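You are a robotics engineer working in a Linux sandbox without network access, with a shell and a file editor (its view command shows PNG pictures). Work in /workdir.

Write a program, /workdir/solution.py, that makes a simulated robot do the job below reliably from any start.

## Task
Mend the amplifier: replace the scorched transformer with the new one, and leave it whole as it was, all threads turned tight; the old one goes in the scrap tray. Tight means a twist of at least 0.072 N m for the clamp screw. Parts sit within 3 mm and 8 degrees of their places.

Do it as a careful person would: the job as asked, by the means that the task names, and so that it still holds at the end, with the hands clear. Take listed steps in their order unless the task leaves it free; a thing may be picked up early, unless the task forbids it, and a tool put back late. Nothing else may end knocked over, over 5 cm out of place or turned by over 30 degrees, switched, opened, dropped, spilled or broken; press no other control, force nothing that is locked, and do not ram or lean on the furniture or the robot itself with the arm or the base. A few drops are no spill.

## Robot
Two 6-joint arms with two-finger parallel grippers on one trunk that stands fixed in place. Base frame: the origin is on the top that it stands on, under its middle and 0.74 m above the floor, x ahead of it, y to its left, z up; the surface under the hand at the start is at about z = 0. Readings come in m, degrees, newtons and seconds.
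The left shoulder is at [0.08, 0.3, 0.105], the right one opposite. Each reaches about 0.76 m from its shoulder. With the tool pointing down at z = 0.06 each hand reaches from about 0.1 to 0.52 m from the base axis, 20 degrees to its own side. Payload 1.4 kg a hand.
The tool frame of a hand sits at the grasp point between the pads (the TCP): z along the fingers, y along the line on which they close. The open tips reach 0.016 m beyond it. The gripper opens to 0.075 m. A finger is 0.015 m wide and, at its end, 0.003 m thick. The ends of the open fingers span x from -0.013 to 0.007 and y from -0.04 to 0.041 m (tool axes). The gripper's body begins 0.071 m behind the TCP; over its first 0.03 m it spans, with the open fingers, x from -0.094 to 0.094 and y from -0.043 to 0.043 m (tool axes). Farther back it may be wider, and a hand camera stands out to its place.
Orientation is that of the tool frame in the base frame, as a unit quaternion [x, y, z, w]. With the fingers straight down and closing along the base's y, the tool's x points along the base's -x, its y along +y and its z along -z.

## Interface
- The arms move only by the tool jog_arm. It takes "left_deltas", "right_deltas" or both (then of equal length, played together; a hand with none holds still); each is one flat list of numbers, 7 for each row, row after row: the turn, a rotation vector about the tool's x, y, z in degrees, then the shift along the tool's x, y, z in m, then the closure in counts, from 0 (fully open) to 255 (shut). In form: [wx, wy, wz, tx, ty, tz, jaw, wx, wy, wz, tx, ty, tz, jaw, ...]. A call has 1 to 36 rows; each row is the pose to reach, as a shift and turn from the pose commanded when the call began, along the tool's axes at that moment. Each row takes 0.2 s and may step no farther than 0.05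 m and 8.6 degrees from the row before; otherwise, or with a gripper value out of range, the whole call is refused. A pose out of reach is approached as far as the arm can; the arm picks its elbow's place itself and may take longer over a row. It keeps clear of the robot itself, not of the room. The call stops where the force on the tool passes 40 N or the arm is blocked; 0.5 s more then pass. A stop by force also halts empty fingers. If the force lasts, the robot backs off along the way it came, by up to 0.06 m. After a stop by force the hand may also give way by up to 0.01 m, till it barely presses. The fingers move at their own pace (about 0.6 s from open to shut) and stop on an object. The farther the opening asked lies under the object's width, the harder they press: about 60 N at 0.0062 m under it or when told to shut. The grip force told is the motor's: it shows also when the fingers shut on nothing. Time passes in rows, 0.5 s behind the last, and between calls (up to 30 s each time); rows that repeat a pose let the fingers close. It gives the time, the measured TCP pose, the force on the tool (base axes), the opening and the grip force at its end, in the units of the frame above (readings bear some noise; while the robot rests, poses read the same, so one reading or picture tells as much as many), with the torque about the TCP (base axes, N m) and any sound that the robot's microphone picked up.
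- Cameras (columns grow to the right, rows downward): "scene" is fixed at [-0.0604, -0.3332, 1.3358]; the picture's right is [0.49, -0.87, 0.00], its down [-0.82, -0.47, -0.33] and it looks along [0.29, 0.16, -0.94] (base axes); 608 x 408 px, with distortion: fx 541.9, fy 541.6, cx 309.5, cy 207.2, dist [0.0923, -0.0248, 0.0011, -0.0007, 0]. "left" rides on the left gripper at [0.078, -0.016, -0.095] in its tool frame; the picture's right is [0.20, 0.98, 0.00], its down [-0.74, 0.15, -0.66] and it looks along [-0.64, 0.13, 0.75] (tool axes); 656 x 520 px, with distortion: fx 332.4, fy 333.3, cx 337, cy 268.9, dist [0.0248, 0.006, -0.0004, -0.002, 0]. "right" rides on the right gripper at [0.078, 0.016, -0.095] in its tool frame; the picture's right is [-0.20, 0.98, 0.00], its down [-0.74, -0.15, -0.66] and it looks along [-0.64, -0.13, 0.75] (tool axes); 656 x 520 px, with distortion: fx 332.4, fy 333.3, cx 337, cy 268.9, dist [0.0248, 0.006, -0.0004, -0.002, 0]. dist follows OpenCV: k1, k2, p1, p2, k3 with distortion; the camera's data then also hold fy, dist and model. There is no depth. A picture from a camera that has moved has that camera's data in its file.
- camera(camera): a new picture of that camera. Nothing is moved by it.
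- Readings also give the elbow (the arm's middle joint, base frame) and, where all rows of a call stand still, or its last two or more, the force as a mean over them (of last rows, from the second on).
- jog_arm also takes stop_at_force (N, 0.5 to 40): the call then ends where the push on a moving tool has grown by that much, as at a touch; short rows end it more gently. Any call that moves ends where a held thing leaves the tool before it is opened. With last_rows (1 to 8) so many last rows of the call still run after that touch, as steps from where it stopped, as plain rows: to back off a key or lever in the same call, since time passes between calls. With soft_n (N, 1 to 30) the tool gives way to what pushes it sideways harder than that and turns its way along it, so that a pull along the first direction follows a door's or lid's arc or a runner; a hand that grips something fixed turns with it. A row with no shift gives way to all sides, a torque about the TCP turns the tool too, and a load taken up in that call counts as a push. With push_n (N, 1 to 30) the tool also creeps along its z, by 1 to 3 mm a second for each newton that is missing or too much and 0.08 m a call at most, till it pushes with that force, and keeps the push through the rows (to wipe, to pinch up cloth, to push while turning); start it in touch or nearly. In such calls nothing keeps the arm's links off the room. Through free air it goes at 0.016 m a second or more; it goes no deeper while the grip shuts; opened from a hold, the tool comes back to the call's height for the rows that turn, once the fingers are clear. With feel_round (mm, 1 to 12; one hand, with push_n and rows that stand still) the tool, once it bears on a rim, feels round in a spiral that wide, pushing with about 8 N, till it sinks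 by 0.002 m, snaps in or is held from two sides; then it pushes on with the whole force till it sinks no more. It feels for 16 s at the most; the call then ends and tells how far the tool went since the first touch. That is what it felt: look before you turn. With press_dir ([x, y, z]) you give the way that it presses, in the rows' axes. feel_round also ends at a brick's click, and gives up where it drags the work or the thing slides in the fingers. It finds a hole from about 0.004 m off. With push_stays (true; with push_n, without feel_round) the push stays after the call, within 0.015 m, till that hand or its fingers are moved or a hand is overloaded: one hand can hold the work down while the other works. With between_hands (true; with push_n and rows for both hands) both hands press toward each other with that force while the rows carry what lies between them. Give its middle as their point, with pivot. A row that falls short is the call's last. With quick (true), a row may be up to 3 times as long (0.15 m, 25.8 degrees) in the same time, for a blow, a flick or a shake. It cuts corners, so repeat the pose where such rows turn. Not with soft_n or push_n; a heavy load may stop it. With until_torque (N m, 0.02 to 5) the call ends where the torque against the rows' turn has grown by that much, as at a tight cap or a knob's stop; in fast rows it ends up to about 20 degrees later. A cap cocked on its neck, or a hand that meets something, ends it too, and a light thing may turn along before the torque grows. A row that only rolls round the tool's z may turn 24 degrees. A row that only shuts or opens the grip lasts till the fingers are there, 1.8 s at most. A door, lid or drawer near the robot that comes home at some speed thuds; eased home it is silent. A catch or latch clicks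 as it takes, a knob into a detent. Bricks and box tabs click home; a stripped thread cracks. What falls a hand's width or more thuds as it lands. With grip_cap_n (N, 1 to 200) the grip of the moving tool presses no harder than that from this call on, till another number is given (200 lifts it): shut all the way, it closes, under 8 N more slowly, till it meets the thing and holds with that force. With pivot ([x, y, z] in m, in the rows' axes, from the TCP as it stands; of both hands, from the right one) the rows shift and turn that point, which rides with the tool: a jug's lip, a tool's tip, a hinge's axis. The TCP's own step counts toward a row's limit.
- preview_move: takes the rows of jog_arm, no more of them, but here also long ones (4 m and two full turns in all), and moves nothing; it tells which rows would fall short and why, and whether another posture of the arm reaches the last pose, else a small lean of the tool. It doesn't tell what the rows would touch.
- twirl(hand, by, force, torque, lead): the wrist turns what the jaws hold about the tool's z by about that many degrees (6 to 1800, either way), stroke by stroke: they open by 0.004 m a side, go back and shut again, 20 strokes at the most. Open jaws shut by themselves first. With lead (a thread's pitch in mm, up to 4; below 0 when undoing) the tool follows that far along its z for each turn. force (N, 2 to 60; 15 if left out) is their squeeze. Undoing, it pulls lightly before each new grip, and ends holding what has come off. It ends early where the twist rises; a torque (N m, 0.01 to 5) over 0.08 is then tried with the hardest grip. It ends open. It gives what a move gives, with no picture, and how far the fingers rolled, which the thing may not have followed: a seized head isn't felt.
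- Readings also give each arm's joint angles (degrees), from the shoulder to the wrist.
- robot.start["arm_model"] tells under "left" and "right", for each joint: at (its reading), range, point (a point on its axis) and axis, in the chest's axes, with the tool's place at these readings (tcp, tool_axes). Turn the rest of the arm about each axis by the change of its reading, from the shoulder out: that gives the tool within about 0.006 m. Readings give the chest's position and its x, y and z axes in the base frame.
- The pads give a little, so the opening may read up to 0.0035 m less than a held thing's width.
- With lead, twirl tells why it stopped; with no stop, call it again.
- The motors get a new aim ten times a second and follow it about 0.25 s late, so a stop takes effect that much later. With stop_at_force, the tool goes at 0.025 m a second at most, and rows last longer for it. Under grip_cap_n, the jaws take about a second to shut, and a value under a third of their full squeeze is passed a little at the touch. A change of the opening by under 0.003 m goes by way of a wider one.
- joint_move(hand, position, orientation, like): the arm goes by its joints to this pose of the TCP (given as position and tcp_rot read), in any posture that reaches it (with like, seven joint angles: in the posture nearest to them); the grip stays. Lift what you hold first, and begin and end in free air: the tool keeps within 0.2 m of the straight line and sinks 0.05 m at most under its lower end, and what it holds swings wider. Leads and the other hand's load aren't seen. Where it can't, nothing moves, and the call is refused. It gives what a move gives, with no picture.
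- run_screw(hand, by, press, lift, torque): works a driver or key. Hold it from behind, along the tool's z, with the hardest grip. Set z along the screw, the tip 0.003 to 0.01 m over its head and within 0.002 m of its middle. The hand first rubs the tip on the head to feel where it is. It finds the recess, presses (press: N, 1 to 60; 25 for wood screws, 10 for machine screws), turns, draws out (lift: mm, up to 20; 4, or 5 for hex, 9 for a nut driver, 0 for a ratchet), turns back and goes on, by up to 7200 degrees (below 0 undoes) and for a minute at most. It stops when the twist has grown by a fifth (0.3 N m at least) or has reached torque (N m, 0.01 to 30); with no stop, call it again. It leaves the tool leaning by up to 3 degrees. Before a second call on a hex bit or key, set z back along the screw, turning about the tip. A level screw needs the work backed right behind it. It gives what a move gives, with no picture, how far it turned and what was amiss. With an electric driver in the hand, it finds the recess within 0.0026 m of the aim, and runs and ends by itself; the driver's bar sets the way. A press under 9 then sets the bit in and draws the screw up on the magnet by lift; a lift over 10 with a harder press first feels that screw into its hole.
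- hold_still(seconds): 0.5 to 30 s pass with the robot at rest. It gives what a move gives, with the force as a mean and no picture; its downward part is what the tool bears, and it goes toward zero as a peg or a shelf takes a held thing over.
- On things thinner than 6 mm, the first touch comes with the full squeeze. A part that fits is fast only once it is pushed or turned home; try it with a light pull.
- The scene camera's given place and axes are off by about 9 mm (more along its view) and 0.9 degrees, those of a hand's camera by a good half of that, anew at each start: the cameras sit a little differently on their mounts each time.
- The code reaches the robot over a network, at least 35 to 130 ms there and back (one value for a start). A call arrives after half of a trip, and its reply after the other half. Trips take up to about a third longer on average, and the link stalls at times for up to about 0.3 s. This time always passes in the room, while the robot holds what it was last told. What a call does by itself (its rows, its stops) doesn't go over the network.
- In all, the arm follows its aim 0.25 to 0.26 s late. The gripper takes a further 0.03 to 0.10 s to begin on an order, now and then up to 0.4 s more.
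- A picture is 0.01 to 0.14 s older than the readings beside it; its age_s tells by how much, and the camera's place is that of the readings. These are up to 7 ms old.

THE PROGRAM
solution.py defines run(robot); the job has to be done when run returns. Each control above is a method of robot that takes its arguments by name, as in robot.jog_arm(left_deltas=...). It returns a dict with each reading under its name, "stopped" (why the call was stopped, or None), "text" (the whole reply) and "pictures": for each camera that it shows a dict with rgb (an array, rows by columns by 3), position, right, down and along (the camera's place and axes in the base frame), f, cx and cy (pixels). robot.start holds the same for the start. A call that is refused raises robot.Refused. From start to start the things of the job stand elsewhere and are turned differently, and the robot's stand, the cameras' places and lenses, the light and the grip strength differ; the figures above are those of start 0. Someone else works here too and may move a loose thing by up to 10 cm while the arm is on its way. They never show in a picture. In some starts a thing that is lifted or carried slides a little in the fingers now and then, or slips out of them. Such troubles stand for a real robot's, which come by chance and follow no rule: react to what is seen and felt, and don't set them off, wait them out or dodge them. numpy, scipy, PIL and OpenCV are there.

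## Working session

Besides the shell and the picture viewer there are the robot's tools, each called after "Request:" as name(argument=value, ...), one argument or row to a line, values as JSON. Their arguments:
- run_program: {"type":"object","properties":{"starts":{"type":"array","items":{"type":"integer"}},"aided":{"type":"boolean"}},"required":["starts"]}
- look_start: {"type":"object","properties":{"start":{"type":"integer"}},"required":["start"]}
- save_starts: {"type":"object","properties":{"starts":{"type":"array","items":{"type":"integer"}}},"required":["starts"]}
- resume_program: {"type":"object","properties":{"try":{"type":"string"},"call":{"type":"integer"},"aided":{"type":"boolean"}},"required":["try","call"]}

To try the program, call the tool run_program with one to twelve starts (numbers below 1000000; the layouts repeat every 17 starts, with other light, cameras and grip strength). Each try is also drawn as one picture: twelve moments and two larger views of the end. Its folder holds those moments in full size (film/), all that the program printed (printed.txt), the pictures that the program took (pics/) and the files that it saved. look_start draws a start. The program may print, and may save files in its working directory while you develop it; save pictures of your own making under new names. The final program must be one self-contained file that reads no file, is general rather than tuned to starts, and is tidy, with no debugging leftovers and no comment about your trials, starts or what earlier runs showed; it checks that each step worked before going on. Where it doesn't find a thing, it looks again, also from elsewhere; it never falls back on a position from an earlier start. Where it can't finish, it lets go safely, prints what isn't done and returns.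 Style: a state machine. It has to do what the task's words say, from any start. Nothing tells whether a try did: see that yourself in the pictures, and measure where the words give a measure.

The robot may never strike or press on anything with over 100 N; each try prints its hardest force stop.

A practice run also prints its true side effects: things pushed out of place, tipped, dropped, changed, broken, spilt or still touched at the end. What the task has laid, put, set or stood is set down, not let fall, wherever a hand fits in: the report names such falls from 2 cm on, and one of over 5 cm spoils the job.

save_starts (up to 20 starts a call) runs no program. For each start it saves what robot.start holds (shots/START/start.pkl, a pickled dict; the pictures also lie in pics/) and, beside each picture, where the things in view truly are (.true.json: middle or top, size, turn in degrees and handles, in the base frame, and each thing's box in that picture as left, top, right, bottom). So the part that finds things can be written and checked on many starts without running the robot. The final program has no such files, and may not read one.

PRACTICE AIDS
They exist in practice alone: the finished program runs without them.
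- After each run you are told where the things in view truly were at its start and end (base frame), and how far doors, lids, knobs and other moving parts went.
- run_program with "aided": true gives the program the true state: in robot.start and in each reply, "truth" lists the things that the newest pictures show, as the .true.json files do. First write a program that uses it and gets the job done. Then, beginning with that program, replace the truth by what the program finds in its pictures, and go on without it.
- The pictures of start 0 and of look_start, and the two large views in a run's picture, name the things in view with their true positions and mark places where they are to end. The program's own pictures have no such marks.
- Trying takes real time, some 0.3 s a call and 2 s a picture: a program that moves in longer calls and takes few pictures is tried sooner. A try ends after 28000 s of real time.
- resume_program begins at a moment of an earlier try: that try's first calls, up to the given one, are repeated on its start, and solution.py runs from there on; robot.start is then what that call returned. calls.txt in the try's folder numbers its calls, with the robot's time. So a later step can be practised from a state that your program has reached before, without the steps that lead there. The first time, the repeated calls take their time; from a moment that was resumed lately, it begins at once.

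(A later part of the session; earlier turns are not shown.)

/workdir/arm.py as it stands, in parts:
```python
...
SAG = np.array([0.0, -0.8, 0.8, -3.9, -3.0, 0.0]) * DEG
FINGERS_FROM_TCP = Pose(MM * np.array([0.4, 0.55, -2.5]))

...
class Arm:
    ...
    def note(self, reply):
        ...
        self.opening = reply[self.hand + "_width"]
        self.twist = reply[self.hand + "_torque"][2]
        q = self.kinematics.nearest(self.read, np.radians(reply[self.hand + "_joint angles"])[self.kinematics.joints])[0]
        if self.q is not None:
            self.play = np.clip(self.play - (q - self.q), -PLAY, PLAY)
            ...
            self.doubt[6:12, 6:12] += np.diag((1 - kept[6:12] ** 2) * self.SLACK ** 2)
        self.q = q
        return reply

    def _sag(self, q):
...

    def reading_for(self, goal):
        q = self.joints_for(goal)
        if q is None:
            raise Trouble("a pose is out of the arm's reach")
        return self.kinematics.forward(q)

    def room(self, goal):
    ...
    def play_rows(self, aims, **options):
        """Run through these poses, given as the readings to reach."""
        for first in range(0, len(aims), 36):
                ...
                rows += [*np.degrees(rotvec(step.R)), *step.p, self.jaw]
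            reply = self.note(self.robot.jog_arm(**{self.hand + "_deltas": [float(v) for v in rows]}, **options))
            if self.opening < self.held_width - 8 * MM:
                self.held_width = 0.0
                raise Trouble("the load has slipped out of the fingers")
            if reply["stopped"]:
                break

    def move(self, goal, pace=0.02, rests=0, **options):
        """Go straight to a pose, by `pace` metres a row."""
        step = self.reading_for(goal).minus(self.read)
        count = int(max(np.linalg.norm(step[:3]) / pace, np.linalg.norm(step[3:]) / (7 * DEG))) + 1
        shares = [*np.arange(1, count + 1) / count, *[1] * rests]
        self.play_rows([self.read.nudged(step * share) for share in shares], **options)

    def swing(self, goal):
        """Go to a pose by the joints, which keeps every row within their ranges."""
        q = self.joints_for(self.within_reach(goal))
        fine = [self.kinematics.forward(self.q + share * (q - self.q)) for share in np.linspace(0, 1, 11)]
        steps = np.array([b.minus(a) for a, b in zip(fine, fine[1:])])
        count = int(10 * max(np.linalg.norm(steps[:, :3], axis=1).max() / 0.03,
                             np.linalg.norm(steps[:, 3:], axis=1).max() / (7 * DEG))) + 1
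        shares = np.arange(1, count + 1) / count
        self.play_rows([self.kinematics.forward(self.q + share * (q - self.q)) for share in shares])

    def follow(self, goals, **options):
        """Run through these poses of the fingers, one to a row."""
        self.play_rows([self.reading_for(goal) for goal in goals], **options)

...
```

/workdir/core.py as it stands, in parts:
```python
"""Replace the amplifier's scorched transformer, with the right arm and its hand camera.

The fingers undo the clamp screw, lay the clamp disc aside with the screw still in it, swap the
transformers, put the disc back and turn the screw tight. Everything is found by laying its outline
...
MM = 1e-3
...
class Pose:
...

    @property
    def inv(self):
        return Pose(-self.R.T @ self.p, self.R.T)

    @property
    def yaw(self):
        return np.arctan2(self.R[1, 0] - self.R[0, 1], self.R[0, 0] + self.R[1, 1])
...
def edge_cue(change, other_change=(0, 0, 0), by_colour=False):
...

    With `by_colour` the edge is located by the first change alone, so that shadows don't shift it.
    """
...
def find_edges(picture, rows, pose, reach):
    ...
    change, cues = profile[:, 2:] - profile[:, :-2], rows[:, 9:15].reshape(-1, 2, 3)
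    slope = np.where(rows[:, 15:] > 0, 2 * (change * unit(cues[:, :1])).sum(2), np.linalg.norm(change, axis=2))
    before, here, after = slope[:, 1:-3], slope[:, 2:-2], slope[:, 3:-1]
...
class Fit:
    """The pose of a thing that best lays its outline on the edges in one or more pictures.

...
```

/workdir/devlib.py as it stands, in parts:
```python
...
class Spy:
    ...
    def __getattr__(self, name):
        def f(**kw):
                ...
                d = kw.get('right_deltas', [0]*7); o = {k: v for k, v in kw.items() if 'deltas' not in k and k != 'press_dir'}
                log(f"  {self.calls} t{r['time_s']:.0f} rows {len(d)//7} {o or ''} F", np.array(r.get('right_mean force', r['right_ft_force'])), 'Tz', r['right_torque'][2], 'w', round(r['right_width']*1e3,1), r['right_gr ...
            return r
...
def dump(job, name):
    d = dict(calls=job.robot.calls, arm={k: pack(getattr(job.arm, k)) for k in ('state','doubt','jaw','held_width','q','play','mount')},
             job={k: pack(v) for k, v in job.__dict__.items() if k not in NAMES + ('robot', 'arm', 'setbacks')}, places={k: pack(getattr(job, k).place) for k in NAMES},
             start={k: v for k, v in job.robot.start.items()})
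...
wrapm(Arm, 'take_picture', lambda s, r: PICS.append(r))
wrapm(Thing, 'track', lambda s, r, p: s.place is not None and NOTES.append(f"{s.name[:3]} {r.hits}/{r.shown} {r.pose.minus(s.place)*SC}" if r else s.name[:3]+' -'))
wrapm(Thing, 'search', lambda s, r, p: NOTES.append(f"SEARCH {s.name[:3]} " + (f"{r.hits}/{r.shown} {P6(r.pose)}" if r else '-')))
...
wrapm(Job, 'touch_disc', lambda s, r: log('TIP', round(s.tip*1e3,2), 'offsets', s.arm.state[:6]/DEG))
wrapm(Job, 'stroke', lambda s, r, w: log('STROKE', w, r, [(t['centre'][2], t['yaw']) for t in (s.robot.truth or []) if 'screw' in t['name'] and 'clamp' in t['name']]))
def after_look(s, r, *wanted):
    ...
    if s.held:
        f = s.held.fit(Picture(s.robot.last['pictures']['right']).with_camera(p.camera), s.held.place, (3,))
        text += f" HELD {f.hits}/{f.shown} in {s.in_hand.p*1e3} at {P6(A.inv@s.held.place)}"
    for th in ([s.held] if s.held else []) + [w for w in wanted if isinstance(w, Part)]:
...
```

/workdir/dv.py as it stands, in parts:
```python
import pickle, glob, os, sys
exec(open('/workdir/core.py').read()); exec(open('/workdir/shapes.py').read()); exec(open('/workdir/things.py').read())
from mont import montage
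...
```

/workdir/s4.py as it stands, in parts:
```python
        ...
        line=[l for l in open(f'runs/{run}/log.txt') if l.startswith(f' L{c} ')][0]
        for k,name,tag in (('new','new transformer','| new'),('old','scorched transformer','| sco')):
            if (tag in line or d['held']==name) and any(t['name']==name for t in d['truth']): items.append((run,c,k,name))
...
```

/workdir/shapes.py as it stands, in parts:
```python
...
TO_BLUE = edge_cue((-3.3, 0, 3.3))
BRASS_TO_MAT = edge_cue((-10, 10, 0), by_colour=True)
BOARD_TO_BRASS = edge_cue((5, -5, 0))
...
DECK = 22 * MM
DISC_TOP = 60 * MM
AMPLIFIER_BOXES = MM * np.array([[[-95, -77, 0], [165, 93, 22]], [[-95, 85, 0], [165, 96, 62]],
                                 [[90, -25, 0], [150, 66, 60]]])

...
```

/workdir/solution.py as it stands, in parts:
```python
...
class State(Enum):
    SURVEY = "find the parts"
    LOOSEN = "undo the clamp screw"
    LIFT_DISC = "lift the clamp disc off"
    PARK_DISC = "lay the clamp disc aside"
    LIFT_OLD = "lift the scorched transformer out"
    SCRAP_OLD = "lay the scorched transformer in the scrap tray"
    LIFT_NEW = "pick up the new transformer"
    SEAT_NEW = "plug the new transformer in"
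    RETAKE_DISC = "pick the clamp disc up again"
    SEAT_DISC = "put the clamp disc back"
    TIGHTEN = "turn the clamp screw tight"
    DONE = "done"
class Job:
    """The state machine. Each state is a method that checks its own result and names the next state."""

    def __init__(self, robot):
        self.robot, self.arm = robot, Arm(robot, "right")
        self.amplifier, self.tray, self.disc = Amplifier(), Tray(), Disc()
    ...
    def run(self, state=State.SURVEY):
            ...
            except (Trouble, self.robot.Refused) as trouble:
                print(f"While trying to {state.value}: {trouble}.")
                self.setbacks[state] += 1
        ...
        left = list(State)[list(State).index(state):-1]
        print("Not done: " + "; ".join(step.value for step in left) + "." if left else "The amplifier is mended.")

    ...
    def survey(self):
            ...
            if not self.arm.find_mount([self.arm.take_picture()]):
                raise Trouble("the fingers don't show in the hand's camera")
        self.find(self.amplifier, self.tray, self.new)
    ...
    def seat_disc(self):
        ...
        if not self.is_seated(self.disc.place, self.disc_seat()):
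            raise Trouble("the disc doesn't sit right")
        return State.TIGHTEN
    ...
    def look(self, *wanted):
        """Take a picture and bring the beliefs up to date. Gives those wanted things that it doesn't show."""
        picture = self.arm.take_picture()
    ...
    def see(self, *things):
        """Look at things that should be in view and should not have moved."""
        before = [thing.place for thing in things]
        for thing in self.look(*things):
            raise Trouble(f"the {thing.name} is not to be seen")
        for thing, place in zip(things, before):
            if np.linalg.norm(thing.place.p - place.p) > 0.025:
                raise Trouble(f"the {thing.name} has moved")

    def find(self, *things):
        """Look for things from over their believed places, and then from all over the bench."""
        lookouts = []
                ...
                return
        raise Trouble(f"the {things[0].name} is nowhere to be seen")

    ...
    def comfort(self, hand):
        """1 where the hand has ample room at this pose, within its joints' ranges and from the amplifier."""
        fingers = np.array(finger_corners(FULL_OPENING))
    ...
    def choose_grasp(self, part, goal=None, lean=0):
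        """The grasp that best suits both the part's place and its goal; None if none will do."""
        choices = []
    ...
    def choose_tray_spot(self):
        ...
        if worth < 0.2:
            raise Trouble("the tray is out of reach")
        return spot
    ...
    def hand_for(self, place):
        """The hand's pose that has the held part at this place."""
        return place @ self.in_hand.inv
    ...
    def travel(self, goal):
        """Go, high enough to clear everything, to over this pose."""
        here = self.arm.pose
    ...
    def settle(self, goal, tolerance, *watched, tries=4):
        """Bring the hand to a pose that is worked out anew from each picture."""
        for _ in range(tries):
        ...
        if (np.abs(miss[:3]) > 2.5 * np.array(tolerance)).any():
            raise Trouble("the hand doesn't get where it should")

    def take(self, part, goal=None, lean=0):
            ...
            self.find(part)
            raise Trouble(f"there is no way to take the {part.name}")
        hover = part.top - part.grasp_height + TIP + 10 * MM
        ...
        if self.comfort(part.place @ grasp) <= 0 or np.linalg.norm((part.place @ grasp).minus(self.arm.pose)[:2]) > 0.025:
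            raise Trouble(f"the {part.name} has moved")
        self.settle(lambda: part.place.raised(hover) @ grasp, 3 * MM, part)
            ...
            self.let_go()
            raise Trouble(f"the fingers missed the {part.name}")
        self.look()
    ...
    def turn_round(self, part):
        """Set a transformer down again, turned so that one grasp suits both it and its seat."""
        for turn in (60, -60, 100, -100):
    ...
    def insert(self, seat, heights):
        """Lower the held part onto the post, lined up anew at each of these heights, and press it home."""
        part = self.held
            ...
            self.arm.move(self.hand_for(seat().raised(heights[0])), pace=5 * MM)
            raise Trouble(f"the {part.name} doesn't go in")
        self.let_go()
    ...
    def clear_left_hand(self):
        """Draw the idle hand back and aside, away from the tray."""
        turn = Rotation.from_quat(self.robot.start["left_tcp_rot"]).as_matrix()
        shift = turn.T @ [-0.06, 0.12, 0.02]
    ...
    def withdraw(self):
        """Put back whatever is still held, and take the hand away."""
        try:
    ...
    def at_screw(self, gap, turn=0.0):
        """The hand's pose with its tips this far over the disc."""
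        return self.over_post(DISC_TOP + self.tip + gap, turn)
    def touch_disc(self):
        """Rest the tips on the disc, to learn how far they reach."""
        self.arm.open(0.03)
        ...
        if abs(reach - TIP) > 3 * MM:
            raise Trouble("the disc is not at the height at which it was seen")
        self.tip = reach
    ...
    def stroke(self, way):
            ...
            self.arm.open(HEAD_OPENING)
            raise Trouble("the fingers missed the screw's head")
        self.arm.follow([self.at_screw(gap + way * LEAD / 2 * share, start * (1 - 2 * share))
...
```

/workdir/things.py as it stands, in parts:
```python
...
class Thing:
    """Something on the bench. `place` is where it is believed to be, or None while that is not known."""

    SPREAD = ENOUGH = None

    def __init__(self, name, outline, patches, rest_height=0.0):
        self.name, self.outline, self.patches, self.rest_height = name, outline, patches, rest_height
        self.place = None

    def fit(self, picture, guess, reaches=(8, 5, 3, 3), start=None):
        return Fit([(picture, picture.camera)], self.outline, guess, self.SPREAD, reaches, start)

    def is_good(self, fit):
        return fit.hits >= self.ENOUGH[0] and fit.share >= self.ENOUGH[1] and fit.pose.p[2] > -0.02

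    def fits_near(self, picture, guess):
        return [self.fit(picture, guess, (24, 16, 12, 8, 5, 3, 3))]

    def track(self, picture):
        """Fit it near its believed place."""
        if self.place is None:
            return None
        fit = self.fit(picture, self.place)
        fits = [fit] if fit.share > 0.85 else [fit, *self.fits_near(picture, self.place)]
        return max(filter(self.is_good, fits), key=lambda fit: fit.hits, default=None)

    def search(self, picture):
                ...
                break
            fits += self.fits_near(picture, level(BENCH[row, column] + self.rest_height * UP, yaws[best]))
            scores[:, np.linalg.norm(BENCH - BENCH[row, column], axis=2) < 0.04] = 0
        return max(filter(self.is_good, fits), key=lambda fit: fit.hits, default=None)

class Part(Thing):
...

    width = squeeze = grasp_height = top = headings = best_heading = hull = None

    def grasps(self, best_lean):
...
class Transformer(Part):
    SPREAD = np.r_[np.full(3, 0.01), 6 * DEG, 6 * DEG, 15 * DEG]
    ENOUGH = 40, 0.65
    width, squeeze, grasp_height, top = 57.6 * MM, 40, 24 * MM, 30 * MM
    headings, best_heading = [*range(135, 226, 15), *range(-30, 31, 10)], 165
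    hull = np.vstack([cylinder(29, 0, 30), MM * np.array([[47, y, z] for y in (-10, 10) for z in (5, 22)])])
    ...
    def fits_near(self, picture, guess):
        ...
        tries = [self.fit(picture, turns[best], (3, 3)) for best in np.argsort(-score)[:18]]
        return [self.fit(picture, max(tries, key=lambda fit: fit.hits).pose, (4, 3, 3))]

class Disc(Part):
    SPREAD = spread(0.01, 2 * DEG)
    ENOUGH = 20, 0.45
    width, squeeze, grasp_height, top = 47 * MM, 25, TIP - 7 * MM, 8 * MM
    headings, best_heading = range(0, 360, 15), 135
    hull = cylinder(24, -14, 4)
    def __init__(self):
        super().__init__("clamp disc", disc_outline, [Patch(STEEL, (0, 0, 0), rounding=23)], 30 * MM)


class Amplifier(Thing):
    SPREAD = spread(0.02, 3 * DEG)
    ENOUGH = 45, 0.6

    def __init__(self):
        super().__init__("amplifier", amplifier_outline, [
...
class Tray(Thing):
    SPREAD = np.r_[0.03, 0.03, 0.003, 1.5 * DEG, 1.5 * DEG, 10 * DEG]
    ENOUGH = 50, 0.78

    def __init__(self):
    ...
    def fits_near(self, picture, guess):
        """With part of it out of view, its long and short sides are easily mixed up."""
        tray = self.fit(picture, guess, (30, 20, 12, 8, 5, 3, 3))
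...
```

```bash
cd /workdir && mkdir -p bak && cp core.py shapes.py things.py arm.py job.py devlib.py bak/ && python3 - <<'E'
import re
def sub(path, pairs):
    s=open(path).read()
    for a,b in pairs:
        assert s.count(a)==1,(path,a,s.count(a))
        s=s.replace(a,b)
    open(path,'w').write(s)
sub('core.py',[("2 * (change * unit(cues[:, :1])).sum(2), np.linalg.norm(change, axis=2))","2 * np.abs((change * unit(cues[:, :1])).sum(2)),\n                     np.linalg.norm(change, axis=2))"),
 ("With `by_colour` the edge is located by the first change alone, so that shadows don't shift it.","With `by_colour` the edge is located along the first change alone, so that shadows don't shift it.")])
sub('shapes.py',[("BRASS_TO_MAT = edge_cue((-10, 10, 0), by_colour=True)","FROM_BRASS = edge_cue((-10, 10, 0), (1.5, -1.5, 0), by_colour=True)"),
 ("DISC_TOP = 60 * MM\n","DISC_TOP = 60 * MM\nDISC_ON_DECK = 36 * MM\n")])
s=open('shapes.py').read().replace('BRASS_TO_MAT','FROM_BRASS'); open('shapes.py','w').write(s)
sub('things.py',[
('''    """Something on the bench. `place` is where it is believed to be, or None while that is not known."""

    SPREAD = ENOUGH = None
''','''    """Something on the bench. `place` is where it was last seen; it is `lost` until it is seen again."""

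    SPREAD = FEWEST_HITS = LEAST_SHARE = None
    SURE_SHARE = 0.85
    REFIT_GAIN = 1.25
    SYMMETRY = 360 * DEG
'''),
('''        self.place = None

''','''        self.place, self.lost = None, False

    def believe(self, pose, eye):
        """Take this pose for its place, in whichever of its like turns is nearest to the former belief."""
        turns = round(wrap(self.place.yaw - pose.yaw) / self.SYMMETRY) if self.place else 0
        self.place = pose @ level((0, 0, 0), turns * self.SYMMETRY)

'''),
('''    def is_good(self, fit):
        return fit.hits >= self.ENOUGH[0] and fit.share >= self.ENOUGH[1] and fit.pose.p[2] > -0.02

    def fits_near(self, picture, guess):
        return [self.fit(picture, guess, (24, 16, 12, 8, 5, 3, 3))]

    def track(self, picture):
        """Fit it near its believed place."""
        if self.place is None:
            return None
        fit = self.fit(picture, self.place)
        fits = [fit] if fit.share > 0.85 else [fit, *self.fits_near(picture, self.place)]
        return max(filter(self.is_good, fits), key=lambda fit: fit.hits, default=None)
''','''    def refit(self, picture, guess):
        """Fit it from a rough guess."""
        return self.fit(picture, guess, (24, 16, 12, 8, 5, 3, 3))

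    def fits_around(self, picture, guess):
        return [self.refit(picture, guess)]

    def is_good(self, fit, fewest_hits):
        return fit.hits >= fewest_hits and fit.share >= self.LEAST_SHARE and fit.pose.p[2] > -0.02

    def track(self, picture, guess):
        """Fit it near where it should be."""
        fit = self.fit(picture, guess)
        if fit.share < self.SURE_SHARE:
            other = self.refit(picture, guess)
            if other.hits > self.REFIT_GAIN * fit.hits:
                fit = other
        return fit if self.is_good(fit, 0.7 * self.FEWEST_HITS) else None
'''),
("fits += self.fits_near(picture, level(","fits += self.fits_around(picture, level("),
('''axis=2) < 0.04] = 0
        return max(filter(self.is_good, fits), key=lambda fit: fit.hits, default=None)''','''axis=2) < 0.04] = 0
        return max([fit for fit in fits if self.is_good(fit, self.FEWEST_HITS)], key=lambda fit: fit.hits, default=None)'''),
('''top = headings = best_heading = hull = None
''','''top = headings = best_heading = hull = tolerance = None

    def sits_at(self, seat):
        return np.linalg.norm(self.place(self.hull) - seat(self.hull), axis=1).max() < self.tolerance
'''),
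('''    ENOUGH = 40, 0.65
    width, squeeze, grasp_height, top = 57.6 * MM, 40, 24 * MM, 30 * MM
''','''    FEWEST_HITS, LEAST_SHARE, SURE_SHARE, REFIT_GAIN = 50, 0.62, 1, 1.02
    width, squeeze, grasp_height, top, tolerance = 57.6 * MM, 40, 24 * MM, 30 * MM, 3.5 * MM
'''),
('''    def fits_near(self, picture, guess):
        """The ring is fitted first;''','''    def refit(self, picture, guess):
        """The ring is fitted first;'''),
("        return [self.fit(picture, max(tries, key=lambda fit: fit.hits).pose, (4, 3, 3))]","        return self.fit(picture, max(tries, key=lambda fit: fit.hits).pose, (4, 3, 3))"),
('''    ENOUGH = 20, 0.45
    width, squeeze, grasp_height, top = 47 * MM, 25, TIP - 7 * MM, 8 * MM
''','''    FEWEST_HITS, LEAST_SHARE, SYMMETRY = 32, 0.5, 1 * DEG
    width, squeeze, grasp_height, top, tolerance = 47 * MM, 25, TIP - 7 * MM, 8 * MM, 4.5 * MM
'''),
('''rounding=23)], 30 * MM)
''','''rounding=23)], 30 * MM)

    def believe(self, pose, eye):
        """Against the bright deck its rim looks too small, so there it is taken to be at the deck's height."""
        if abs(pose.p[2] - DISC_ON_DECK) < 6 * MM and pose.tilt < 6 * DEG:
            pose = level(eye + (pose.p - eye) * (DISC_ON_DECK - eye[2]) / (pose.p[2] - eye[2]), pose.yaw)
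        super().believe(pose, eye)
'''),
("    ENOUGH = 45, 0.6\n","    FEWEST_HITS, LEAST_SHARE = 64, 0.6\n"),
("    ENOUGH = 50, 0.78\n","    FEWEST_HITS, LEAST_SHARE, SYMMETRY = 50, 0.75, 180 * DEG\n"),
('''    def fits_near(self, picture, guess):
        """With part of it out of view, its long and short sides are easily mixed up."""
        tray = self.fit(picture, guess, (30, 20, 12, 8, 5, 3, 3))
''','''    def fits_around(self, picture, guess):
        """With part of it out of view, its long and short sides are easily mixed up."""
        tray = self.refit(picture, guess)
'''),
('''[self.fit(picture, level(other.p * [1, 1, 0], other.yaw), (30, 20, 12, 8, 5, 3, 3))
                         for other in others]''','''[self.refit(picture, level(other.p * [1, 1, 0], other.yaw)) for other in others]'''),
("(24, 16, 12, 8, 5, 3, 3)","(30, 20, 12, 8, 5, 3, 3)"),
])
sub('arm.py',[
("FINGERS_FROM_TCP =","JOINT_PACE = np.array([4, 3, 3, 3, 4, 7]) * DEG\nFINGERS_FROM_TCP ="),
('''    def reading_for(self, goal):
        q = self.joints_for(goal)
        if q is None:
            raise Trouble("a pose is out of the arm's reach")
        return self.kinematics.forward(q)
''','''    def solve(self, goal):
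        q = self.joints_for(goal)
        if q is None:
            raise Trouble("a pose is out of the arm's reach")
        return q
'''),
('''        """Run through these poses, given as the readings to reach."""''','''        """Run through these poses, given as the readings to reach. Tells whether that was cut short."""'''),
('''                self.held_width = 0.0
                raise Trouble("the load has slipped out of the fingers")
            if reply["stopped"]:
                break
''','''                self.open(FULL_OPENING)
                raise Trouble("the load has slipped out of the fingers")
            if reply["stopped"]:
                return True
        return False
'''),
('''        step = self.reading_for(goal).minus(self.read)
        count = int(max(np.linalg.norm(step[:3]) / pace, np.linalg.norm(step[3:]) / (7 * DEG))) + 1
''','''        q = self.solve(goal)
        step = self.kinematics.forward(q).minus(self.read)
        count = int(max(np.linalg.norm(step[:3]) / pace, np.linalg.norm(step[3:]) / (7 * DEG),
                        *np.abs(q - self.q) / JOINT_PACE)) + 1
'''),
('''        q = self.joints_for(self.within_reach(goal))
''','''        q = self.solve(self.within_reach(goal))
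'''),
('''        count = int(10 * max(np.linalg.norm(steps[:, :3], axis=1).max() / 0.03,
                             np.linalg.norm(steps[:, 3:], axis=1).max() / (7 * DEG))) + 1
        shares = np.arange(1, count + 1) / count
        self.play_rows([self.kinematics.forward(self.q + share * (q - self.q)) for share in shares])
''','''        count = int(max(*10 * np.linalg.norm(steps[:, :3], axis=1) / 0.03,
                        *10 * np.linalg.norm(steps[:, 3:], axis=1) / (7 * DEG), *np.abs(q - self.q) / JOINT_PACE)) + 1
        shares = [*np.arange(1, count + 1) / count, 1, 1]
        if self.play_rows([self.kinematics.forward(self.q + share * (q - self.q)) for share in shares]):
            raise Trouble("the arm was stopped on its way")
'''),
("        self.play_rows([self.reading_for(goal) for goal in goals], **options)","        return self.play_rows([self.kinematics.forward(self.solve(goal)) for goal in goals], **options)"),
('''        self.twist = reply[self.hand + "_torque"][2]
        q = self.kinematics.nearest(self.read, np.radians(reply[self.hand + "_joint angles"])[self.kinematics.joints])[0]
''','''        angles = np.radians(reply[self.hand + "_joint angles"])[self.kinematics.joints]
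        q = self.kinematics.nearest(self.read, angles)[0]
'''),
('''        self.q = q
        return reply
''','''        self.q = q
'''),
('''            reply = self.note(self.robot.jog_arm(**{self.hand + "_deltas": [float(v) for v in rows]}, **options))
''','''            reply = self.robot.jog_arm(**{self.hand + "_deltas": [float(v) for v in rows]}, **options)
            self.note(reply)
'''),
])
E
cat > job.py <<'E'


# --------------------------------------------------------------------------- the job

CLEAR_HEIGHT = 0.085
GENTLE = 15
PARKED_DISC = level([-0.062, -0.042, DISC_ON_DECK])
HEAD_WIDTH = 7.6 * MM
HEAD_OPENING = 18 * MM
LEAD = 0.8 * MM
STROKES_TO_UNDO = 11
TIGHT = 0.072
MOST_VISITS = 7

# Where to look from: the hand's distance and bearing from the shoulder, and how far it is turned aside.
LOOKOUTS = [(distance, bearing * DEG, turn * DEG) for turn in (0, 70, -70)
            for distance, bearing in ((0.21, 15), (0.35, 56), (0.26, -25), (0.21, 55), (0.33, 15), (0.35, -20))]


class State(Enum):
    SURVEY = "find the parts"
    LOOSEN = "undo the clamp screw"
    LIFT_DISC = "lift the clamp disc off"
    PARK_DISC = "lay the clamp disc aside"
    LIFT_OLD = "lift the scorched transformer out"
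    SCRAP_OLD = "lay the scorched transformer in the scrap tray"
    LIFT_NEW = "pick up the new transformer"
    SEAT_NEW = "plug the new transformer in"
    RETAKE_DISC = "pick the clamp disc up again"
    SEAT_DISC = "put the clamp disc back"
    TIGHTEN = "turn the clamp screw tight"
    DONE = "done"


class Job:
    """The state machine. Each state is a method that checks its own result and names the next state.

    A state that runs into trouble is entered anew, after a search for whatever went missing.
    """

    def __init__(self, robot):
        self.robot, self.arm = robot, Arm(robot, "right")
        self.amplifier, self.tray, self.disc = Amplifier(), Tray(), Disc()
        self.old, self.new = Transformer("scorched transformer", True), Transformer("new transformer", False)
        self.part, self.in_hand, self.taken_from = None, None, None
        self.tip = TIP
        self.strokes_in = STROKES_TO_UNDO

    def run(self, state=State.SURVEY):
        visits = dict.fromkeys(State, 0)
        while state is not State.DONE and visits[state] < MOST_VISITS:
            visits[state] += 1
            try:
                self.recover()
                state = getattr(self, state.name.lower())()
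            except (Trouble, self.robot.Refused) as trouble:
                print(f"While trying to {state.value}: {trouble}.")
        self.withdraw()
        left = list(State)[list(State).index(state):-1]
        print("Not done: " + "; ".join(step.value for step in left) + "." if left else "The amplifier is mended.")

    def recover(self):
        if self.part and not self.held:
            self.part.place, self.part.lost, self.part = self.arm.pose @ self.in_hand, True, None
        for thing in (self.amplifier, self.tray, self.new, self.old, self.disc):
            if thing.lost and thing.place:
                self.find(thing)

    # ---- states

    def survey(self):
        self.clear_left_hand()
        if not self.arm.find_mount([Picture(self.robot.start["pictures"]["right"])]):
            self.arm.swing(self.lookout(*LOOKOUTS[0]))
            if not self.arm.find_mount([self.arm.take_picture()]):
                raise Trouble("the fingers don't show in the hand's camera")
        self.find(self.amplifier, self.tray, self.new)
        for height, turn in ((0.13, -30), (0.12, 35), (0.10, 0)):
            self.arm.swing(self.over_post(height, turn * DEG))
            self.see(self.amplifier)
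        self.disc.place, self.old.place = self.disc_seat(), self.ring_seat()
        self.see(self.disc)
        self.touch_disc()
        return State.LOOSEN

    def loosen(self):
        self.come_over_screw()
        self.undo_screw()
        return State.LIFT_DISC

    def lift_disc(self):
        if self.held is not self.disc:
            self.take(self.disc, self.amplifier.place @ PARKED_DISC)
            self.arm.move(self.arm.pose.raised(14 * MM), pace=3 * MM, stop_at_force=GENTLE)
            self.look()
            if np.linalg.norm(self.disc.place.p - self.disc_seat().p) < 6 * MM and self.hand_gap() < 0:
                self.arm.move(self.hand_for(self.disc_seat()))
                self.let_go()
                self.strokes_in = 3
                return State.LOOSEN
        return State.PARK_DISC

    def park_disc(self):
        if self.held is not self.disc:
            return State.LIFT_DISC
        self.set_down(lambda: self.amplifier.place @ PARKED_DISC)
        return State.LIFT_OLD

    def lift_old(self):
        if self.held is not self.old:
            self.find(self.tray)
            if self.in_tray(self.old.place):
                return State.LIFT_NEW
            self.take(self.old, lean=21)
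        self.arm.move(self.arm.pose.raised(0.035), pace=5 * MM)
        return State.SCRAP_OLD

    def scrap_old(self):
        if self.held is not self.old:
            return State.LIFT_OLD
        spot = self.choose_tray_spot()
        self.set_down(lambda: self.tray.place @ spot, self.tray)
        return State.LIFT_NEW if self.in_tray(self.old.place) else State.LIFT_OLD

    def lift_new(self):
        if self.held is not self.new:
            self.find(self.new)
            if self.new.sits_at(self.ring_seat()):
                return State.RETAKE_DISC
            if self.choose_grasp(self.new, self.ring_seat()) is None:
                self.turn_round(self.new)
            self.take(self.new, self.ring_seat())
        self.arm.move(self.arm.pose.raised(0.035), pace=5 * MM)
        return State.SEAT_NEW

    def seat_new(self):
        if self.held is not self.new:
            return State.LIFT_NEW
        self.insert(self.ring_seat, (32 * MM, 12 * MM))
        return State.RETAKE_DISC

    def retake_disc(self):
        if self.held is not self.disc:
            if self.disc.sits_at(self.disc_seat()):
                return State.TIGHTEN
            self.take(self.disc, self.disc_seat())
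        self.arm.move(self.arm.pose.raised(0.02), pace=5 * MM)
        return State.SEAT_DISC

    def seat_disc(self):
        if self.held is not self.disc:
            return State.RETAKE_DISC
        self.insert(self.disc_seat, (17 * MM, 9 * MM))
        return State.TIGHTEN

    def tighten(self):
        """Turn until the twist stops two strokes running; a short plain one then takes up the spring-back."""
        self.come_over_screw()
        stops = 0
        while stops < 2 and self.strokes_in < 2 * STROKES_TO_UNDO:
            stopped = self.stroke(-180 * DEG, 52, until_torque=1.5 * TIGHT)
            stops, self.strokes_in = (stops + 1, self.strokes_in) if stopped else (0, self.strokes_in + 1)
        if stops < 2 or self.strokes_in < STROKES_TO_UNDO - 4:
            print("The screw's thread has not caught right.")
            self.undo_screw()
            self.take(self.disc, self.disc_seat())
            return State.RETAKE_DISC
        self.stroke(-50 * DEG, 52)
        self.arm.move(self.arm.pose.raised(0.02))
        self.see(self.amplifier, self.disc)
        if not self.disc.sits_at(self.disc_seat()):
            raise Trouble("the disc doesn't sit right")
        return State.DONE

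    # ---- places

    def ring_seat(self):
        return self.amplifier.place.raised(DECK)

    def disc_seat(self):
        return self.amplifier.place.raised(DISC_TOP)

    def over_post(self, height, turn=0.0):
        post = self.amplifier.place.p
        return hand_down(post + height * UP, self.arm.kinematics.bearing(post) + turn)

    def lookout(self, distance, bearing, turn=0.0):
        shoulder = self.arm.kinematics.points[0] * [1, 1, 0]
        return hand_down(shoulder + rot(bearing * UP) @ [distance, 0, 0.15], bearing + turn)

    def in_tray(self, place):
        points = (self.tray.place.inv @ place)(self.old.hull)
        return (np.abs(points[:, :2]) < TRAY[1, :2] * MM).all() and points[:, 2].min() < TRAY_FLOOR + 12 * MM

    # ---- looking

    @property
    def held(self):
        return self.part if self.arm.held_width else None

    def look(self, *wanted):
        """Take a picture and bring the beliefs up to date. Gives those wanted things that it doesn't show."""
        picture = self.arm.take_picture()
        if self.held:
            fit = self.held.track(picture, self.arm.pose @ self.in_hand)
            self.in_hand = self.arm.pose.inv @ fit.pose if fit else self.in_hand
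            picture.hide((self.arm.mount.inv @ self.in_hand)(self.held.hull))
        self.arm.hide_fingers(picture)
        for thing in dict.fromkeys([self.amplifier, *wanted]):
            fit = thing.place and thing.track(picture, thing.place)
            if thing in wanted:
                fit = fit or thing.search(picture)
                thing.lost = fit is None
            if fit and thing is self.amplifier:
                self.arm.learn(picture, fit)
                thing.place = self.arm.gauge
            elif fit:
                thing.believe(fit.pose, picture.camera.p)
        if self.held:
            self.held.place = self.arm.pose @ self.in_hand
        return [thing for thing in wanted if thing.lost]

    def see(self, *things):
        """Look at things that should be in view and should not have moved."""
        before = [thing.place for thing in things]
        for thing in self.look(*things):
            raise Trouble(f"the {thing.name} is not to be seen")
        for thing, place in zip(things, before):
            if np.linalg.norm(thing.place.p - place.p) > 0.025:
                raise Trouble(f"the {thing.name} has moved")

    def find(self, *things):
        """Look for things from over their believed places, and then from all over the bench."""
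        lookouts = []
        for place in [thing.place for thing in things if thing.place]:
            distance = np.linalg.norm((place.p - self.arm.kinematics.points[0])[:2])
            lookouts.append((np.clip(distance - 0.05, 0.18, 0.4), self.arm.kinematics.bearing(place.p)))
        for lookout in lookouts + LOOKOUTS:
            self.travel(self.lookout(*lookout))
            things = self.look(*things)
            if not things:
                return
        raise Trouble(f"the {things[0].name} is nowhere to be seen")

    # ---- planning

    def comfort(self, hand):
        """1 where the hand has ample room at this pose, within its joints' ranges and from the amplifier."""
        fingers = np.array(finger_corners(FULL_OPENING))
        edges = np.linspace(fingers[:, 1:], fingers[:, :-1], 6).reshape(-1, 3)
        points = (self.amplifier.place.inv @ hand)(np.vstack([edges, CAMERA_BODY]))
        gap = min(np.maximum(low - points, points - high).max(1).min() for low, high in AMPLIFIER_BOXES)
        return min(1, gap / (5 * MM), self.arm.room(hand) / (10 * DEG), self.arm.room(hand.raised(0.035)) / (5 * DEG))

    def choose_grasp(self, part, goal=None, lean=0):
        """The grasp that best suits both the part's place and its goal; None if none will do."""
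        choices = []
        for grasp, awkwardness in part.grasps(lean):
            comfort = min(self.comfort(place @ grasp) for place in (part.place, goal or part.place))
            if comfort > 0.2:
                choices.append((comfort - awkwardness, grasp))
        return max(choices, key=lambda choice: choice[0])[1] if choices else None

    def choose_tray_spot(self):
        """How the held transformer is to touch down, in the tray's frame: tilted only if the reach asks it."""
        tips = self.in_hand.inv(np.vstack([finger[1:5] for finger in finger_corners(FULL_OPENING)]))
        bearing = self.arm.kinematics.bearing(self.tray.place.p) - self.tray.place.yaw
        choices = []
        for tilt in np.arange(0, 13, 3) * DEG:
            for turn in np.arange(-45, 46, 15) * DEG:
                turned = rot((bearing + turn) * UP) @ rot([0, -tilt, 0]) @ rot(-heading_of(self.in_hand.inv) * UP)
                points = np.vstack([self.old.hull, tips]) @ turned.T
                for x, y in np.mgrid[-36:37:12, -60:61:12].reshape(2, -1).T * MM:
                    margin = (TRAY[1, :2] * MM - np.abs(points[:, :2] + [x, y])).min()
                    if margin > 10 * MM:
                        spot = Pose([x, y, TRAY_FLOOR - points[:, 2].min()], turned)
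                        comfort = self.comfort(self.hand_for(self.tray.place @ spot))
                        if comfort > 0.3:
                            choices.append((comfort + 30 * min(margin, 0.025) - tilt - 0.1 * abs(turn), spot))
            if max([worth for worth, _ in choices], default=0) > 1.2:
                break
        if not choices:
            raise Trouble("the tray is out of reach")
        return max(choices, key=lambda choice: choice[0])[1]

    # ---- moving

    def hand_for(self, place):
        """The hand's pose that has the held part at this place."""
        return place @ self.in_hand.inv

    def travel(self, goal):
        """Go, high enough to clear everything, to over this pose."""
        here = self.arm.pose
        lowest = (here @ self.in_hand)(self.held.hull)[:, 2].min() if self.held else here.p[2] - TIP
        height = here.p[2] + CLEAR_HEIGHT - lowest
        if lowest < CLEAR_HEIGHT - 5 * MM:
            self.arm.move(self.arm.within_reach(here.raised(CLEAR_HEIGHT - lowest)))
        self.arm.swing(goal.raised(max(0, height - goal.p[2])))

    def settle(self, goal, tolerance, *watched, tries=4):
        """Bring the hand to a pose that is worked out anew from each picture."""
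        for _ in range(tries):
            self.arm.move(goal(), pace=8 * MM, rests=1, stop_at_force=GENTLE)
            self.see(*watched)
            miss = goal().minus(self.arm.pose)
            if (np.abs(miss[:3]) < tolerance).all() and np.linalg.norm(miss[3:]) < 2.5 * DEG:
                return
        if (np.abs(miss[:3]) > 2.5 * np.array(tolerance)).any():
            raise Trouble("the hand doesn't get where it should")

    def take(self, part, goal=None, lean=0):
        grasp = self.choose_grasp(part, goal, lean)
        if grasp is None:
            part.lost = True
            raise Trouble(f"there is no way to take the {part.name}")
        self.travel(part.place @ grasp)
        self.arm.open(min(FULL_OPENING, part.width + 16 * MM))
        self.see(part)
        if self.comfort(part.place @ grasp) <= 0:
            raise Trouble(f"the {part.name} has moved")
        self.settle(lambda: part.place.raised(part.depth + 10 * MM) @ grasp, 3 * MM, part)
        self.settle(lambda: part.place @ grasp, 2 * MM, part)
        self.part, self.in_hand, self.taken_from = part, self.arm.pose.inv @ part.place, part.place
        if not self.arm.shut(part.squeeze, part.width):
            self.let_go()
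            raise Trouble(f"the fingers missed the {part.name}")
        self.look()

    def let_go(self):
        part, self.part = self.part, None
        self.arm.open(min(FULL_OPENING, part.width + 12 * MM))
        self.arm.move(self.arm.within_reach(self.arm.pose.raised(part.depth + 15 * MM)), pace=0.01)

    def set_down(self, place, *watched):
        part = self.held
        self.travel(self.hand_for(place()))
        self.see(*watched)
        self.settle(lambda: self.hand_for(place().raised(0.033 if watched else 0.02)), 4 * MM, *watched)
        self.settle(lambda: self.hand_for(place().raised(-1.5 * MM)), 3 * MM, tries=2)
        self.let_go()
        self.see(part)

    def turn_round(self, part):
        """Set a transformer down again, turned so that one grasp suits both it and its seat."""
        for turn in (60, -60, 100, -100):
            turned = level(part.place.p, part.place.yaw + turn * DEG)
            if self.choose_grasp(part, turned):
                self.take(part, turned)
                self.set_down(lambda: turned)
                return

    def insert(self, seat, heights):
        """Lower the held part onto the post, lined up anew at each of these heights, and press it home."""
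        part = self.held
        self.travel(self.hand_for(seat()))
        self.see(self.amplifier)
        for height in heights:
            self.settle(lambda: self.hand_for(seat().raised(height)), (0.7 * MM, 0.7 * MM, 2 * MM), self.amplifier)
        self.arm.move(self.hand_for(seat().raised(-2 * MM)), pace=2 * MM, rests=2, stop_at_force=GENTLE)
        self.see(self.amplifier)
        if not part.sits_at(seat()):
            self.arm.feel_round(4 * MM, 12)
            self.see(self.amplifier)
        if not part.sits_at(seat()):
            self.arm.move(self.hand_for(seat().raised(heights[0])), pace=5 * MM)
            raise Trouble(f"the {part.name} doesn't go in")
        self.let_go()
        self.see(self.amplifier, part)
        if not part.sits_at(seat()):
            raise Trouble(f"the {part.name} doesn't sit right")

    def clear_left_hand(self):
        """Draw the idle hand back and aside, away from the tray."""
        turn = Rotation.from_quat(self.robot.start["left_tcp_rot"]).as_matrix()
        shift = turn.T @ [-0.06, 0.12, 0.02]
        self.robot.jog_arm(left_deltas=[float(v) for k in range(1, 7) for v in (0, 0, 0, *shift * k / 6, 0)])

    def withdraw(self):
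        """Put back whatever is still held, and take the hand away."""
        try:
            if self.held:
                self.set_down(lambda: self.taken_from)
        except (Trouble, self.robot.Refused):
            if self.held:
                self.let_go()
        self.arm.open(min(FULL_OPENING, self.arm.opening + 10 * MM))
        self.travel(self.lookout(0.25, 0))

    # ---- the screw

    def at_screw(self, gap, turn=0.0):
        """The hand's pose with its tips this far over the disc."""
        return self.over_post(DISC_TOP + self.tip + gap, turn)

    def hand_gap(self):
        return self.arm.pose.p[2] - self.at_screw(0).p[2]

    def touch_disc(self):
        """Rest the tips on the disc, to learn how far they reach."""
        self.arm.open(0.03)
        self.settle(lambda: self.at_screw(8 * MM), 1 * MM, self.amplifier)
        self.arm.move(self.at_screw(-4 * MM), pace=2 * MM, rests=2, stop_at_force=GENTLE)
        self.see(self.amplifier)
        reach = self.arm.pose.p[2] - DISC_TOP
        self.arm.move(self.at_screw(10 * MM))
        if abs(reach - TIP) > 3 * MM:
            raise Trouble("the disc is not at the height at which it was seen")
        self.tip = reach

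    def come_over_screw(self):
        if np.linalg.norm(self.at_screw(0).minus(self.arm.pose)[:2]) > 0.01:
            self.travel(self.at_screw(0))
            self.see(self.amplifier)
        self.arm.open(HEAD_OPENING)
        self.settle(lambda: self.at_screw(12 * MM), 2 * MM, self.amplifier)

    def undo_screw(self):
        """The first strokes need a hard grip; the rest are made with a light one."""
        for stroke in range(self.strokes_in):
            self.stroke(180 * DEG, 52 if stroke < 2 else 20)
            self.strokes_in -= 1
        self.arm.move(self.arm.pose.raised(0.02))

    def stroke(self, angle, squeeze, **options):
        """Take the screw's head and turn it by this angle about the vertical. Tells whether it was stopped."""
        gap, start = 0.8 * MM, -angle / 2
        now = wrap(heading_of(self.arm.pose) - heading_of(self.at_screw(0)))
        height = max(3 * MM, self.hand_gap())
        self.arm.follow([self.at_screw(height, turn) for turn in np.linspace(now, start, 10)], quick=True)
        self.see(self.amplifier)
        self.settle(lambda: self.at_screw(gap, start), (1.5 * MM, 1.5 * MM, 0.6 * MM), self.amplifier)
        if not self.arm.shut(squeeze, HEAD_WIDTH):
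            self.arm.open(HEAD_OPENING)
            raise Trouble("the fingers missed the screw's head")
        turns = np.linspace(0, angle, round(abs(angle) / (7.5 * DEG)) + 1)[1:]
        stopped = self.arm.follow([self.at_screw(gap + LEAD * turn / (2 * np.pi), start + turn) for turn in turns],
                                  **options)
        self.arm.open(HEAD_OPENING)
        return stopped


def run(robot):
    Job(robot).run()
E
python3 - <<'E'
def sub(path, pairs):
    s=open(path).read()
    for a,b in pairs:
        assert s.count(a)==1,(path,a,s.count(a))
        s=s.replace(a,b)
    open(path,'w').write(s)
sub('/workdir/things.py',[('''    def sits_at(self, seat):''','''    @property
    def depth(self):
        """How far the fingertips reach down past its top."""
        return self.top - self.grasp_height + TIP

    def sits_at(self, seat):''')])
sub('/workdir/devlib.py',[
("wrapm(Thing, 'track', lambda s, r, p: s.place is not None and NOTES.append(f\"{s.name[:3]} {r.hits}/{r.shown} {r.pose.minus(s.place)*SC}\" if r else s.name[:3]+' -'))",
 "wrapm(Thing, 'track', lambda s, r, p, g: NOTES.append(f\"{s.name[:3]} {r.hits}/{r.shown} {r.pose.minus(g)*SC}\" if r else s.name[:3]+' -'))"),
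("wrapm(Job, 'stroke', lambda s, r, w: log('STROKE', w, r, [(t['centre'][2], t['yaw']) for t in (s.robot.truth or []) if 'screw' in t['name'] and 'clamp' in t['name']]))",
 "wrapm(Job, 'stroke', lambda s, r, w, q: log('STROKE', round(w/DEG), r, [(t['name'][6:], t['centre'][2], t['yaw']) for t in (s.robot.truth or []) if 'clamp' in t['name']]))"),
('''        f = s.held.fit(Picture(s.robot.last['pictures']['right']).with_camera(p.camera), s.held.place, (3,))
        text += f" HELD {f.hits}/{f.shown} in''','''        text += f" HELD in'''),
("r['stopped'] or '')","(r['stopped'] or '')[:70], *[l for l in r['text'].split('\\n') if any(w in l.lower() for w in ('sound', 'click', 'thud', 'crack', 'heard'))])"),
("('robot', 'arm', 'setbacks')","('robot', 'arm')"),
])
E
echo "" > exp.py; sh mk; python3 -c "import solution"; rm -f log.txt
```

```text
(no output)
```

```bash
cd /workdir && python3 - <<'E'
def sub(path, pairs):
    s=open(path).read()
    for a,b in pairs:
        assert s.count(a)==1,(path,a,s.count(a))
        s=s.replace(a,b)
    open(path,'w').write(s)
sub('job.py',[('''            self.take(self.disc, self.amplifier.place @ PARKED_DISC)
            self.arm.move(self.arm.pose.raised(14 * MM), pace=3 * MM, stop_at_force=GENTLE)
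            self.look()
            if np.linalg.norm(self.disc.place.p - self.disc_seat().p) < 6 * MM and self.hand_gap() < 0:
                self.arm.move(self.hand_for(self.disc_seat()))
                self.let_go()
                self.strokes_in = 3
                return State.LOOSEN
        return State.PARK_DISC
''','''            if self.strokes_in and self.disc.sits_at(self.disc_seat()):
                return State.LOOSEN
            self.take(self.disc, self.amplifier.place @ PARKED_DISC)
            self.strokes_in = SPARE_STROKES
            self.arm.move(self.arm.pose.raised(14 * MM), pace=3 * MM, stop_at_force=GENTLE)
            self.look()
            if np.linalg.norm(self.disc.place.p - self.disc_seat().p) < 6 * MM:
                self.arm.move(self.hand_for(self.disc_seat()))
                self.let_go()
                raise Trouble("the screw still holds the disc")
        self.strokes_in = 0
        return State.PARK_DISC
'''),("STROKES_TO_UNDO = 11\n","STROKES_TO_UNDO = 11\nSPARE_STROKES = 3\n"),
('''    def hand_gap(self):
        return self.arm.pose.p[2] - self.at_screw(0).p[2]

''',''),("max(3 * MM, self.hand_gap())","max(3 * MM, self.arm.pose.p[2] - self.at_screw(0).p[2])")])
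E
cat > s6.py <<'E'
from dv import *
exec(open('arm.py').read()); exec(open('job.py').read())
import time
class R: pass
for n in range(17):
    r=R(); r.start=pickle.load(open(f'shots/{n}/start.pkl','rb')); j=Job(r)
    C,N,T,_=true_poses(n); j.amplifier.place=C; j.tray.place=T; j.new.place=N; j.old.place=j.ring_seat(); j.disc.place=j.disc_seat()
    f=lambda g: g and (round(heading_of(g)/DEG), round(180-g.tilt/DEG))
    t0=time.time()
    gd=j.choose_grasp(j.disc,C@PARKED_DISC); go=j.choose_grasp(j.old,lean=21); gn=j.choose_grasp(j.new,j.ring_seat()); t1=time.time()
    j.in_hand=go.inv; j.part=j.old
    try:
        s=j.choose_tray_spot(); H=j.hand_for(T@s); txt=f'{s.p*1e3} tilt {s.tilt/DEG:.0f} comf {j.comfort(H):.2f} cam z {H(CAMERA_BODY)[:,2].min()*1e3:.0f} head {heading_of(H)/DEG:.0f}'
    except Trouble as e: txt=str(e)
    # dips of joint-space swings
    A=[j.arm.within_reach(x.raised(.109-x.p[2])) for x in (j.ring_seat()@go, H, N@gn, j.ring_seat()@gn)]
    dip=[]
    for a,b in ((A[0],A[1]),(A[2],A[3])):
        qa,qb=j.arm.solve(a),j.arm.solve(b); z=np.array([j.arm.kinematics.forward(qa+k*(qb-qa)).p[2] for k in np.linspace(0,1,11)]); dip.append((z-np.linspace(z[0],z[-1],11)).min()*1e3)
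    print(n,'disc',f(gd),'old',f(go),'new',f(gn),round(min(j.comfort(N@gn),j.comfort(j.ring_seat()@gn)),2),'r',round(np.linalg.norm((T.p-j.arm.kinematics.points[0])[:2]),2),txt,'dip',np.array(dip),f'{t1-t0:.1f}s {time.time()-t1:.1f}s')
E
python3 s6.py
```

```text
0 disc (135, 0) old (165, 21) new (165, 0) 1 r 0.47 [-12. -24.   4.] tilt 0 comf 1.00 cam z 58 head 54 dip [0. 0.] 1.1s 0.8s
1 disc (135, 0) old (165, 21) new (30, 0) 1 r 0.49 [-12. -24.   4.] tilt 0 comf 1.00 cam z 58 head 61 dip [0. 0.] 1.1s 0.9s
2 disc (135, 0) old (165, 21) new (-150, 0) 1 r 0.51 [-12. -24.   4.] tilt 0 comf 1.00 cam z 58 head 53 dip [0. 0.] 1.2s 1.4s
3 disc (135, 0) old (165, 21) new (-150, 0) 1 r 0.49 [-12. -24.   4.] tilt 0 comf 1.00 cam z 58 head 64 dip [0. 0.] 1.1s 0.9s
4 disc (135, 0) old (165, 21) new (30, 0) 1 r 0.59 [ 12.   -36.     7.01] tilt 6 comf 1.00 cam z 47 head 59 dip [0. 0.] 1.2s 11.4s
5 disc (135, 0) old (165, 21) new (165, 0) 1 r 0.5 [  0. -24.   4.] tilt 0 comf 1.00 cam z 58 head 50 dip [0. 0.] 1.3s 1.2s
6 disc (135, 0) old (165, 21) new (30, 0) 1 r 0.4 [-12. -24.   4.] tilt 0 comf 1.00 cam z 58 head 56 dip [0. 0.] 1.3s 0.8s
7 disc (135, 0) old (165, 21) new (165, 0) 1 r 0.51 [-12. -36.   4.] tilt 0 comf 1.00 cam z 58 head 61 dip [0. 0.] 1.2s 1.2s
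8 disc (135, 0) old (165, 21) new (-165, 0) 1 r 0.49 [-12. -24.   4.] tilt 0 comf 1.00 cam z 58 head 53 dip [0. 0.] 1.3s 0.8s
9 disc (135, 0) old (165, 21) new (150, 0) 1 r 0.5 [-12. -36.   4.] tilt 0 comf 1.00 cam z 58 head 61 dip [0. 0.] 1.2s 1.1s
10 disc (135, 0) old (165, 21) new (-165, 0) 1 r 0.49 [-12. -24.   4.] tilt 0 comf 1.00 cam z 58 head 55 dip [0. 0.] 1.1s 0.6s
11 disc (135, 0) old (165, 21) new (-165, 0) 1 r 0.55 [  0. -24.   4.] tilt 0 comf 1.00 cam z 58 head 55 dip [0. 0.] 0.9s 2.8s
12 disc (135, 0) old (165, 21) new (165, 0) 1 r 0.5 [-12. -24.   4.] tilt 0 comf 1.00 cam z 58 head 51 dip [0. 0.] 1.0s 0.7s
13 disc (135, 0) old (165, 21) new (165, 0) 1 r 0.52 [-12. -36.   4.] tilt 0 comf 1.00 cam z 58 head 53 dip [0. 0.] 0.9s 1.5s
14 disc (135, 0) old (165, 21) new (165, 0) 1 r 0.46 [-12. -24.   4.] tilt 0 comf 1.00 cam z 58 head 59 dip [0. 0.] 1.0s 0.6s
15 disc (135, 0) old (165, 21) new (-150, 0) 1 r 0.52 [-12. -36.   4.] tilt 0 comf 1.00 cam z 58 head 61 dip [0. 0.] 0.9s 1.5s
16 disc (135, 0) old (165, 21) new (165, 0) 1 r 0.53 [-12. -24.   4.] tilt 0 comf 1.00 cam z 58 head 59 dip [0. 0.] 0.9s 1.7s
```

```bash
cd /workdir && echo "" > exp.py && sh mk
```

```text
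(no output)
```

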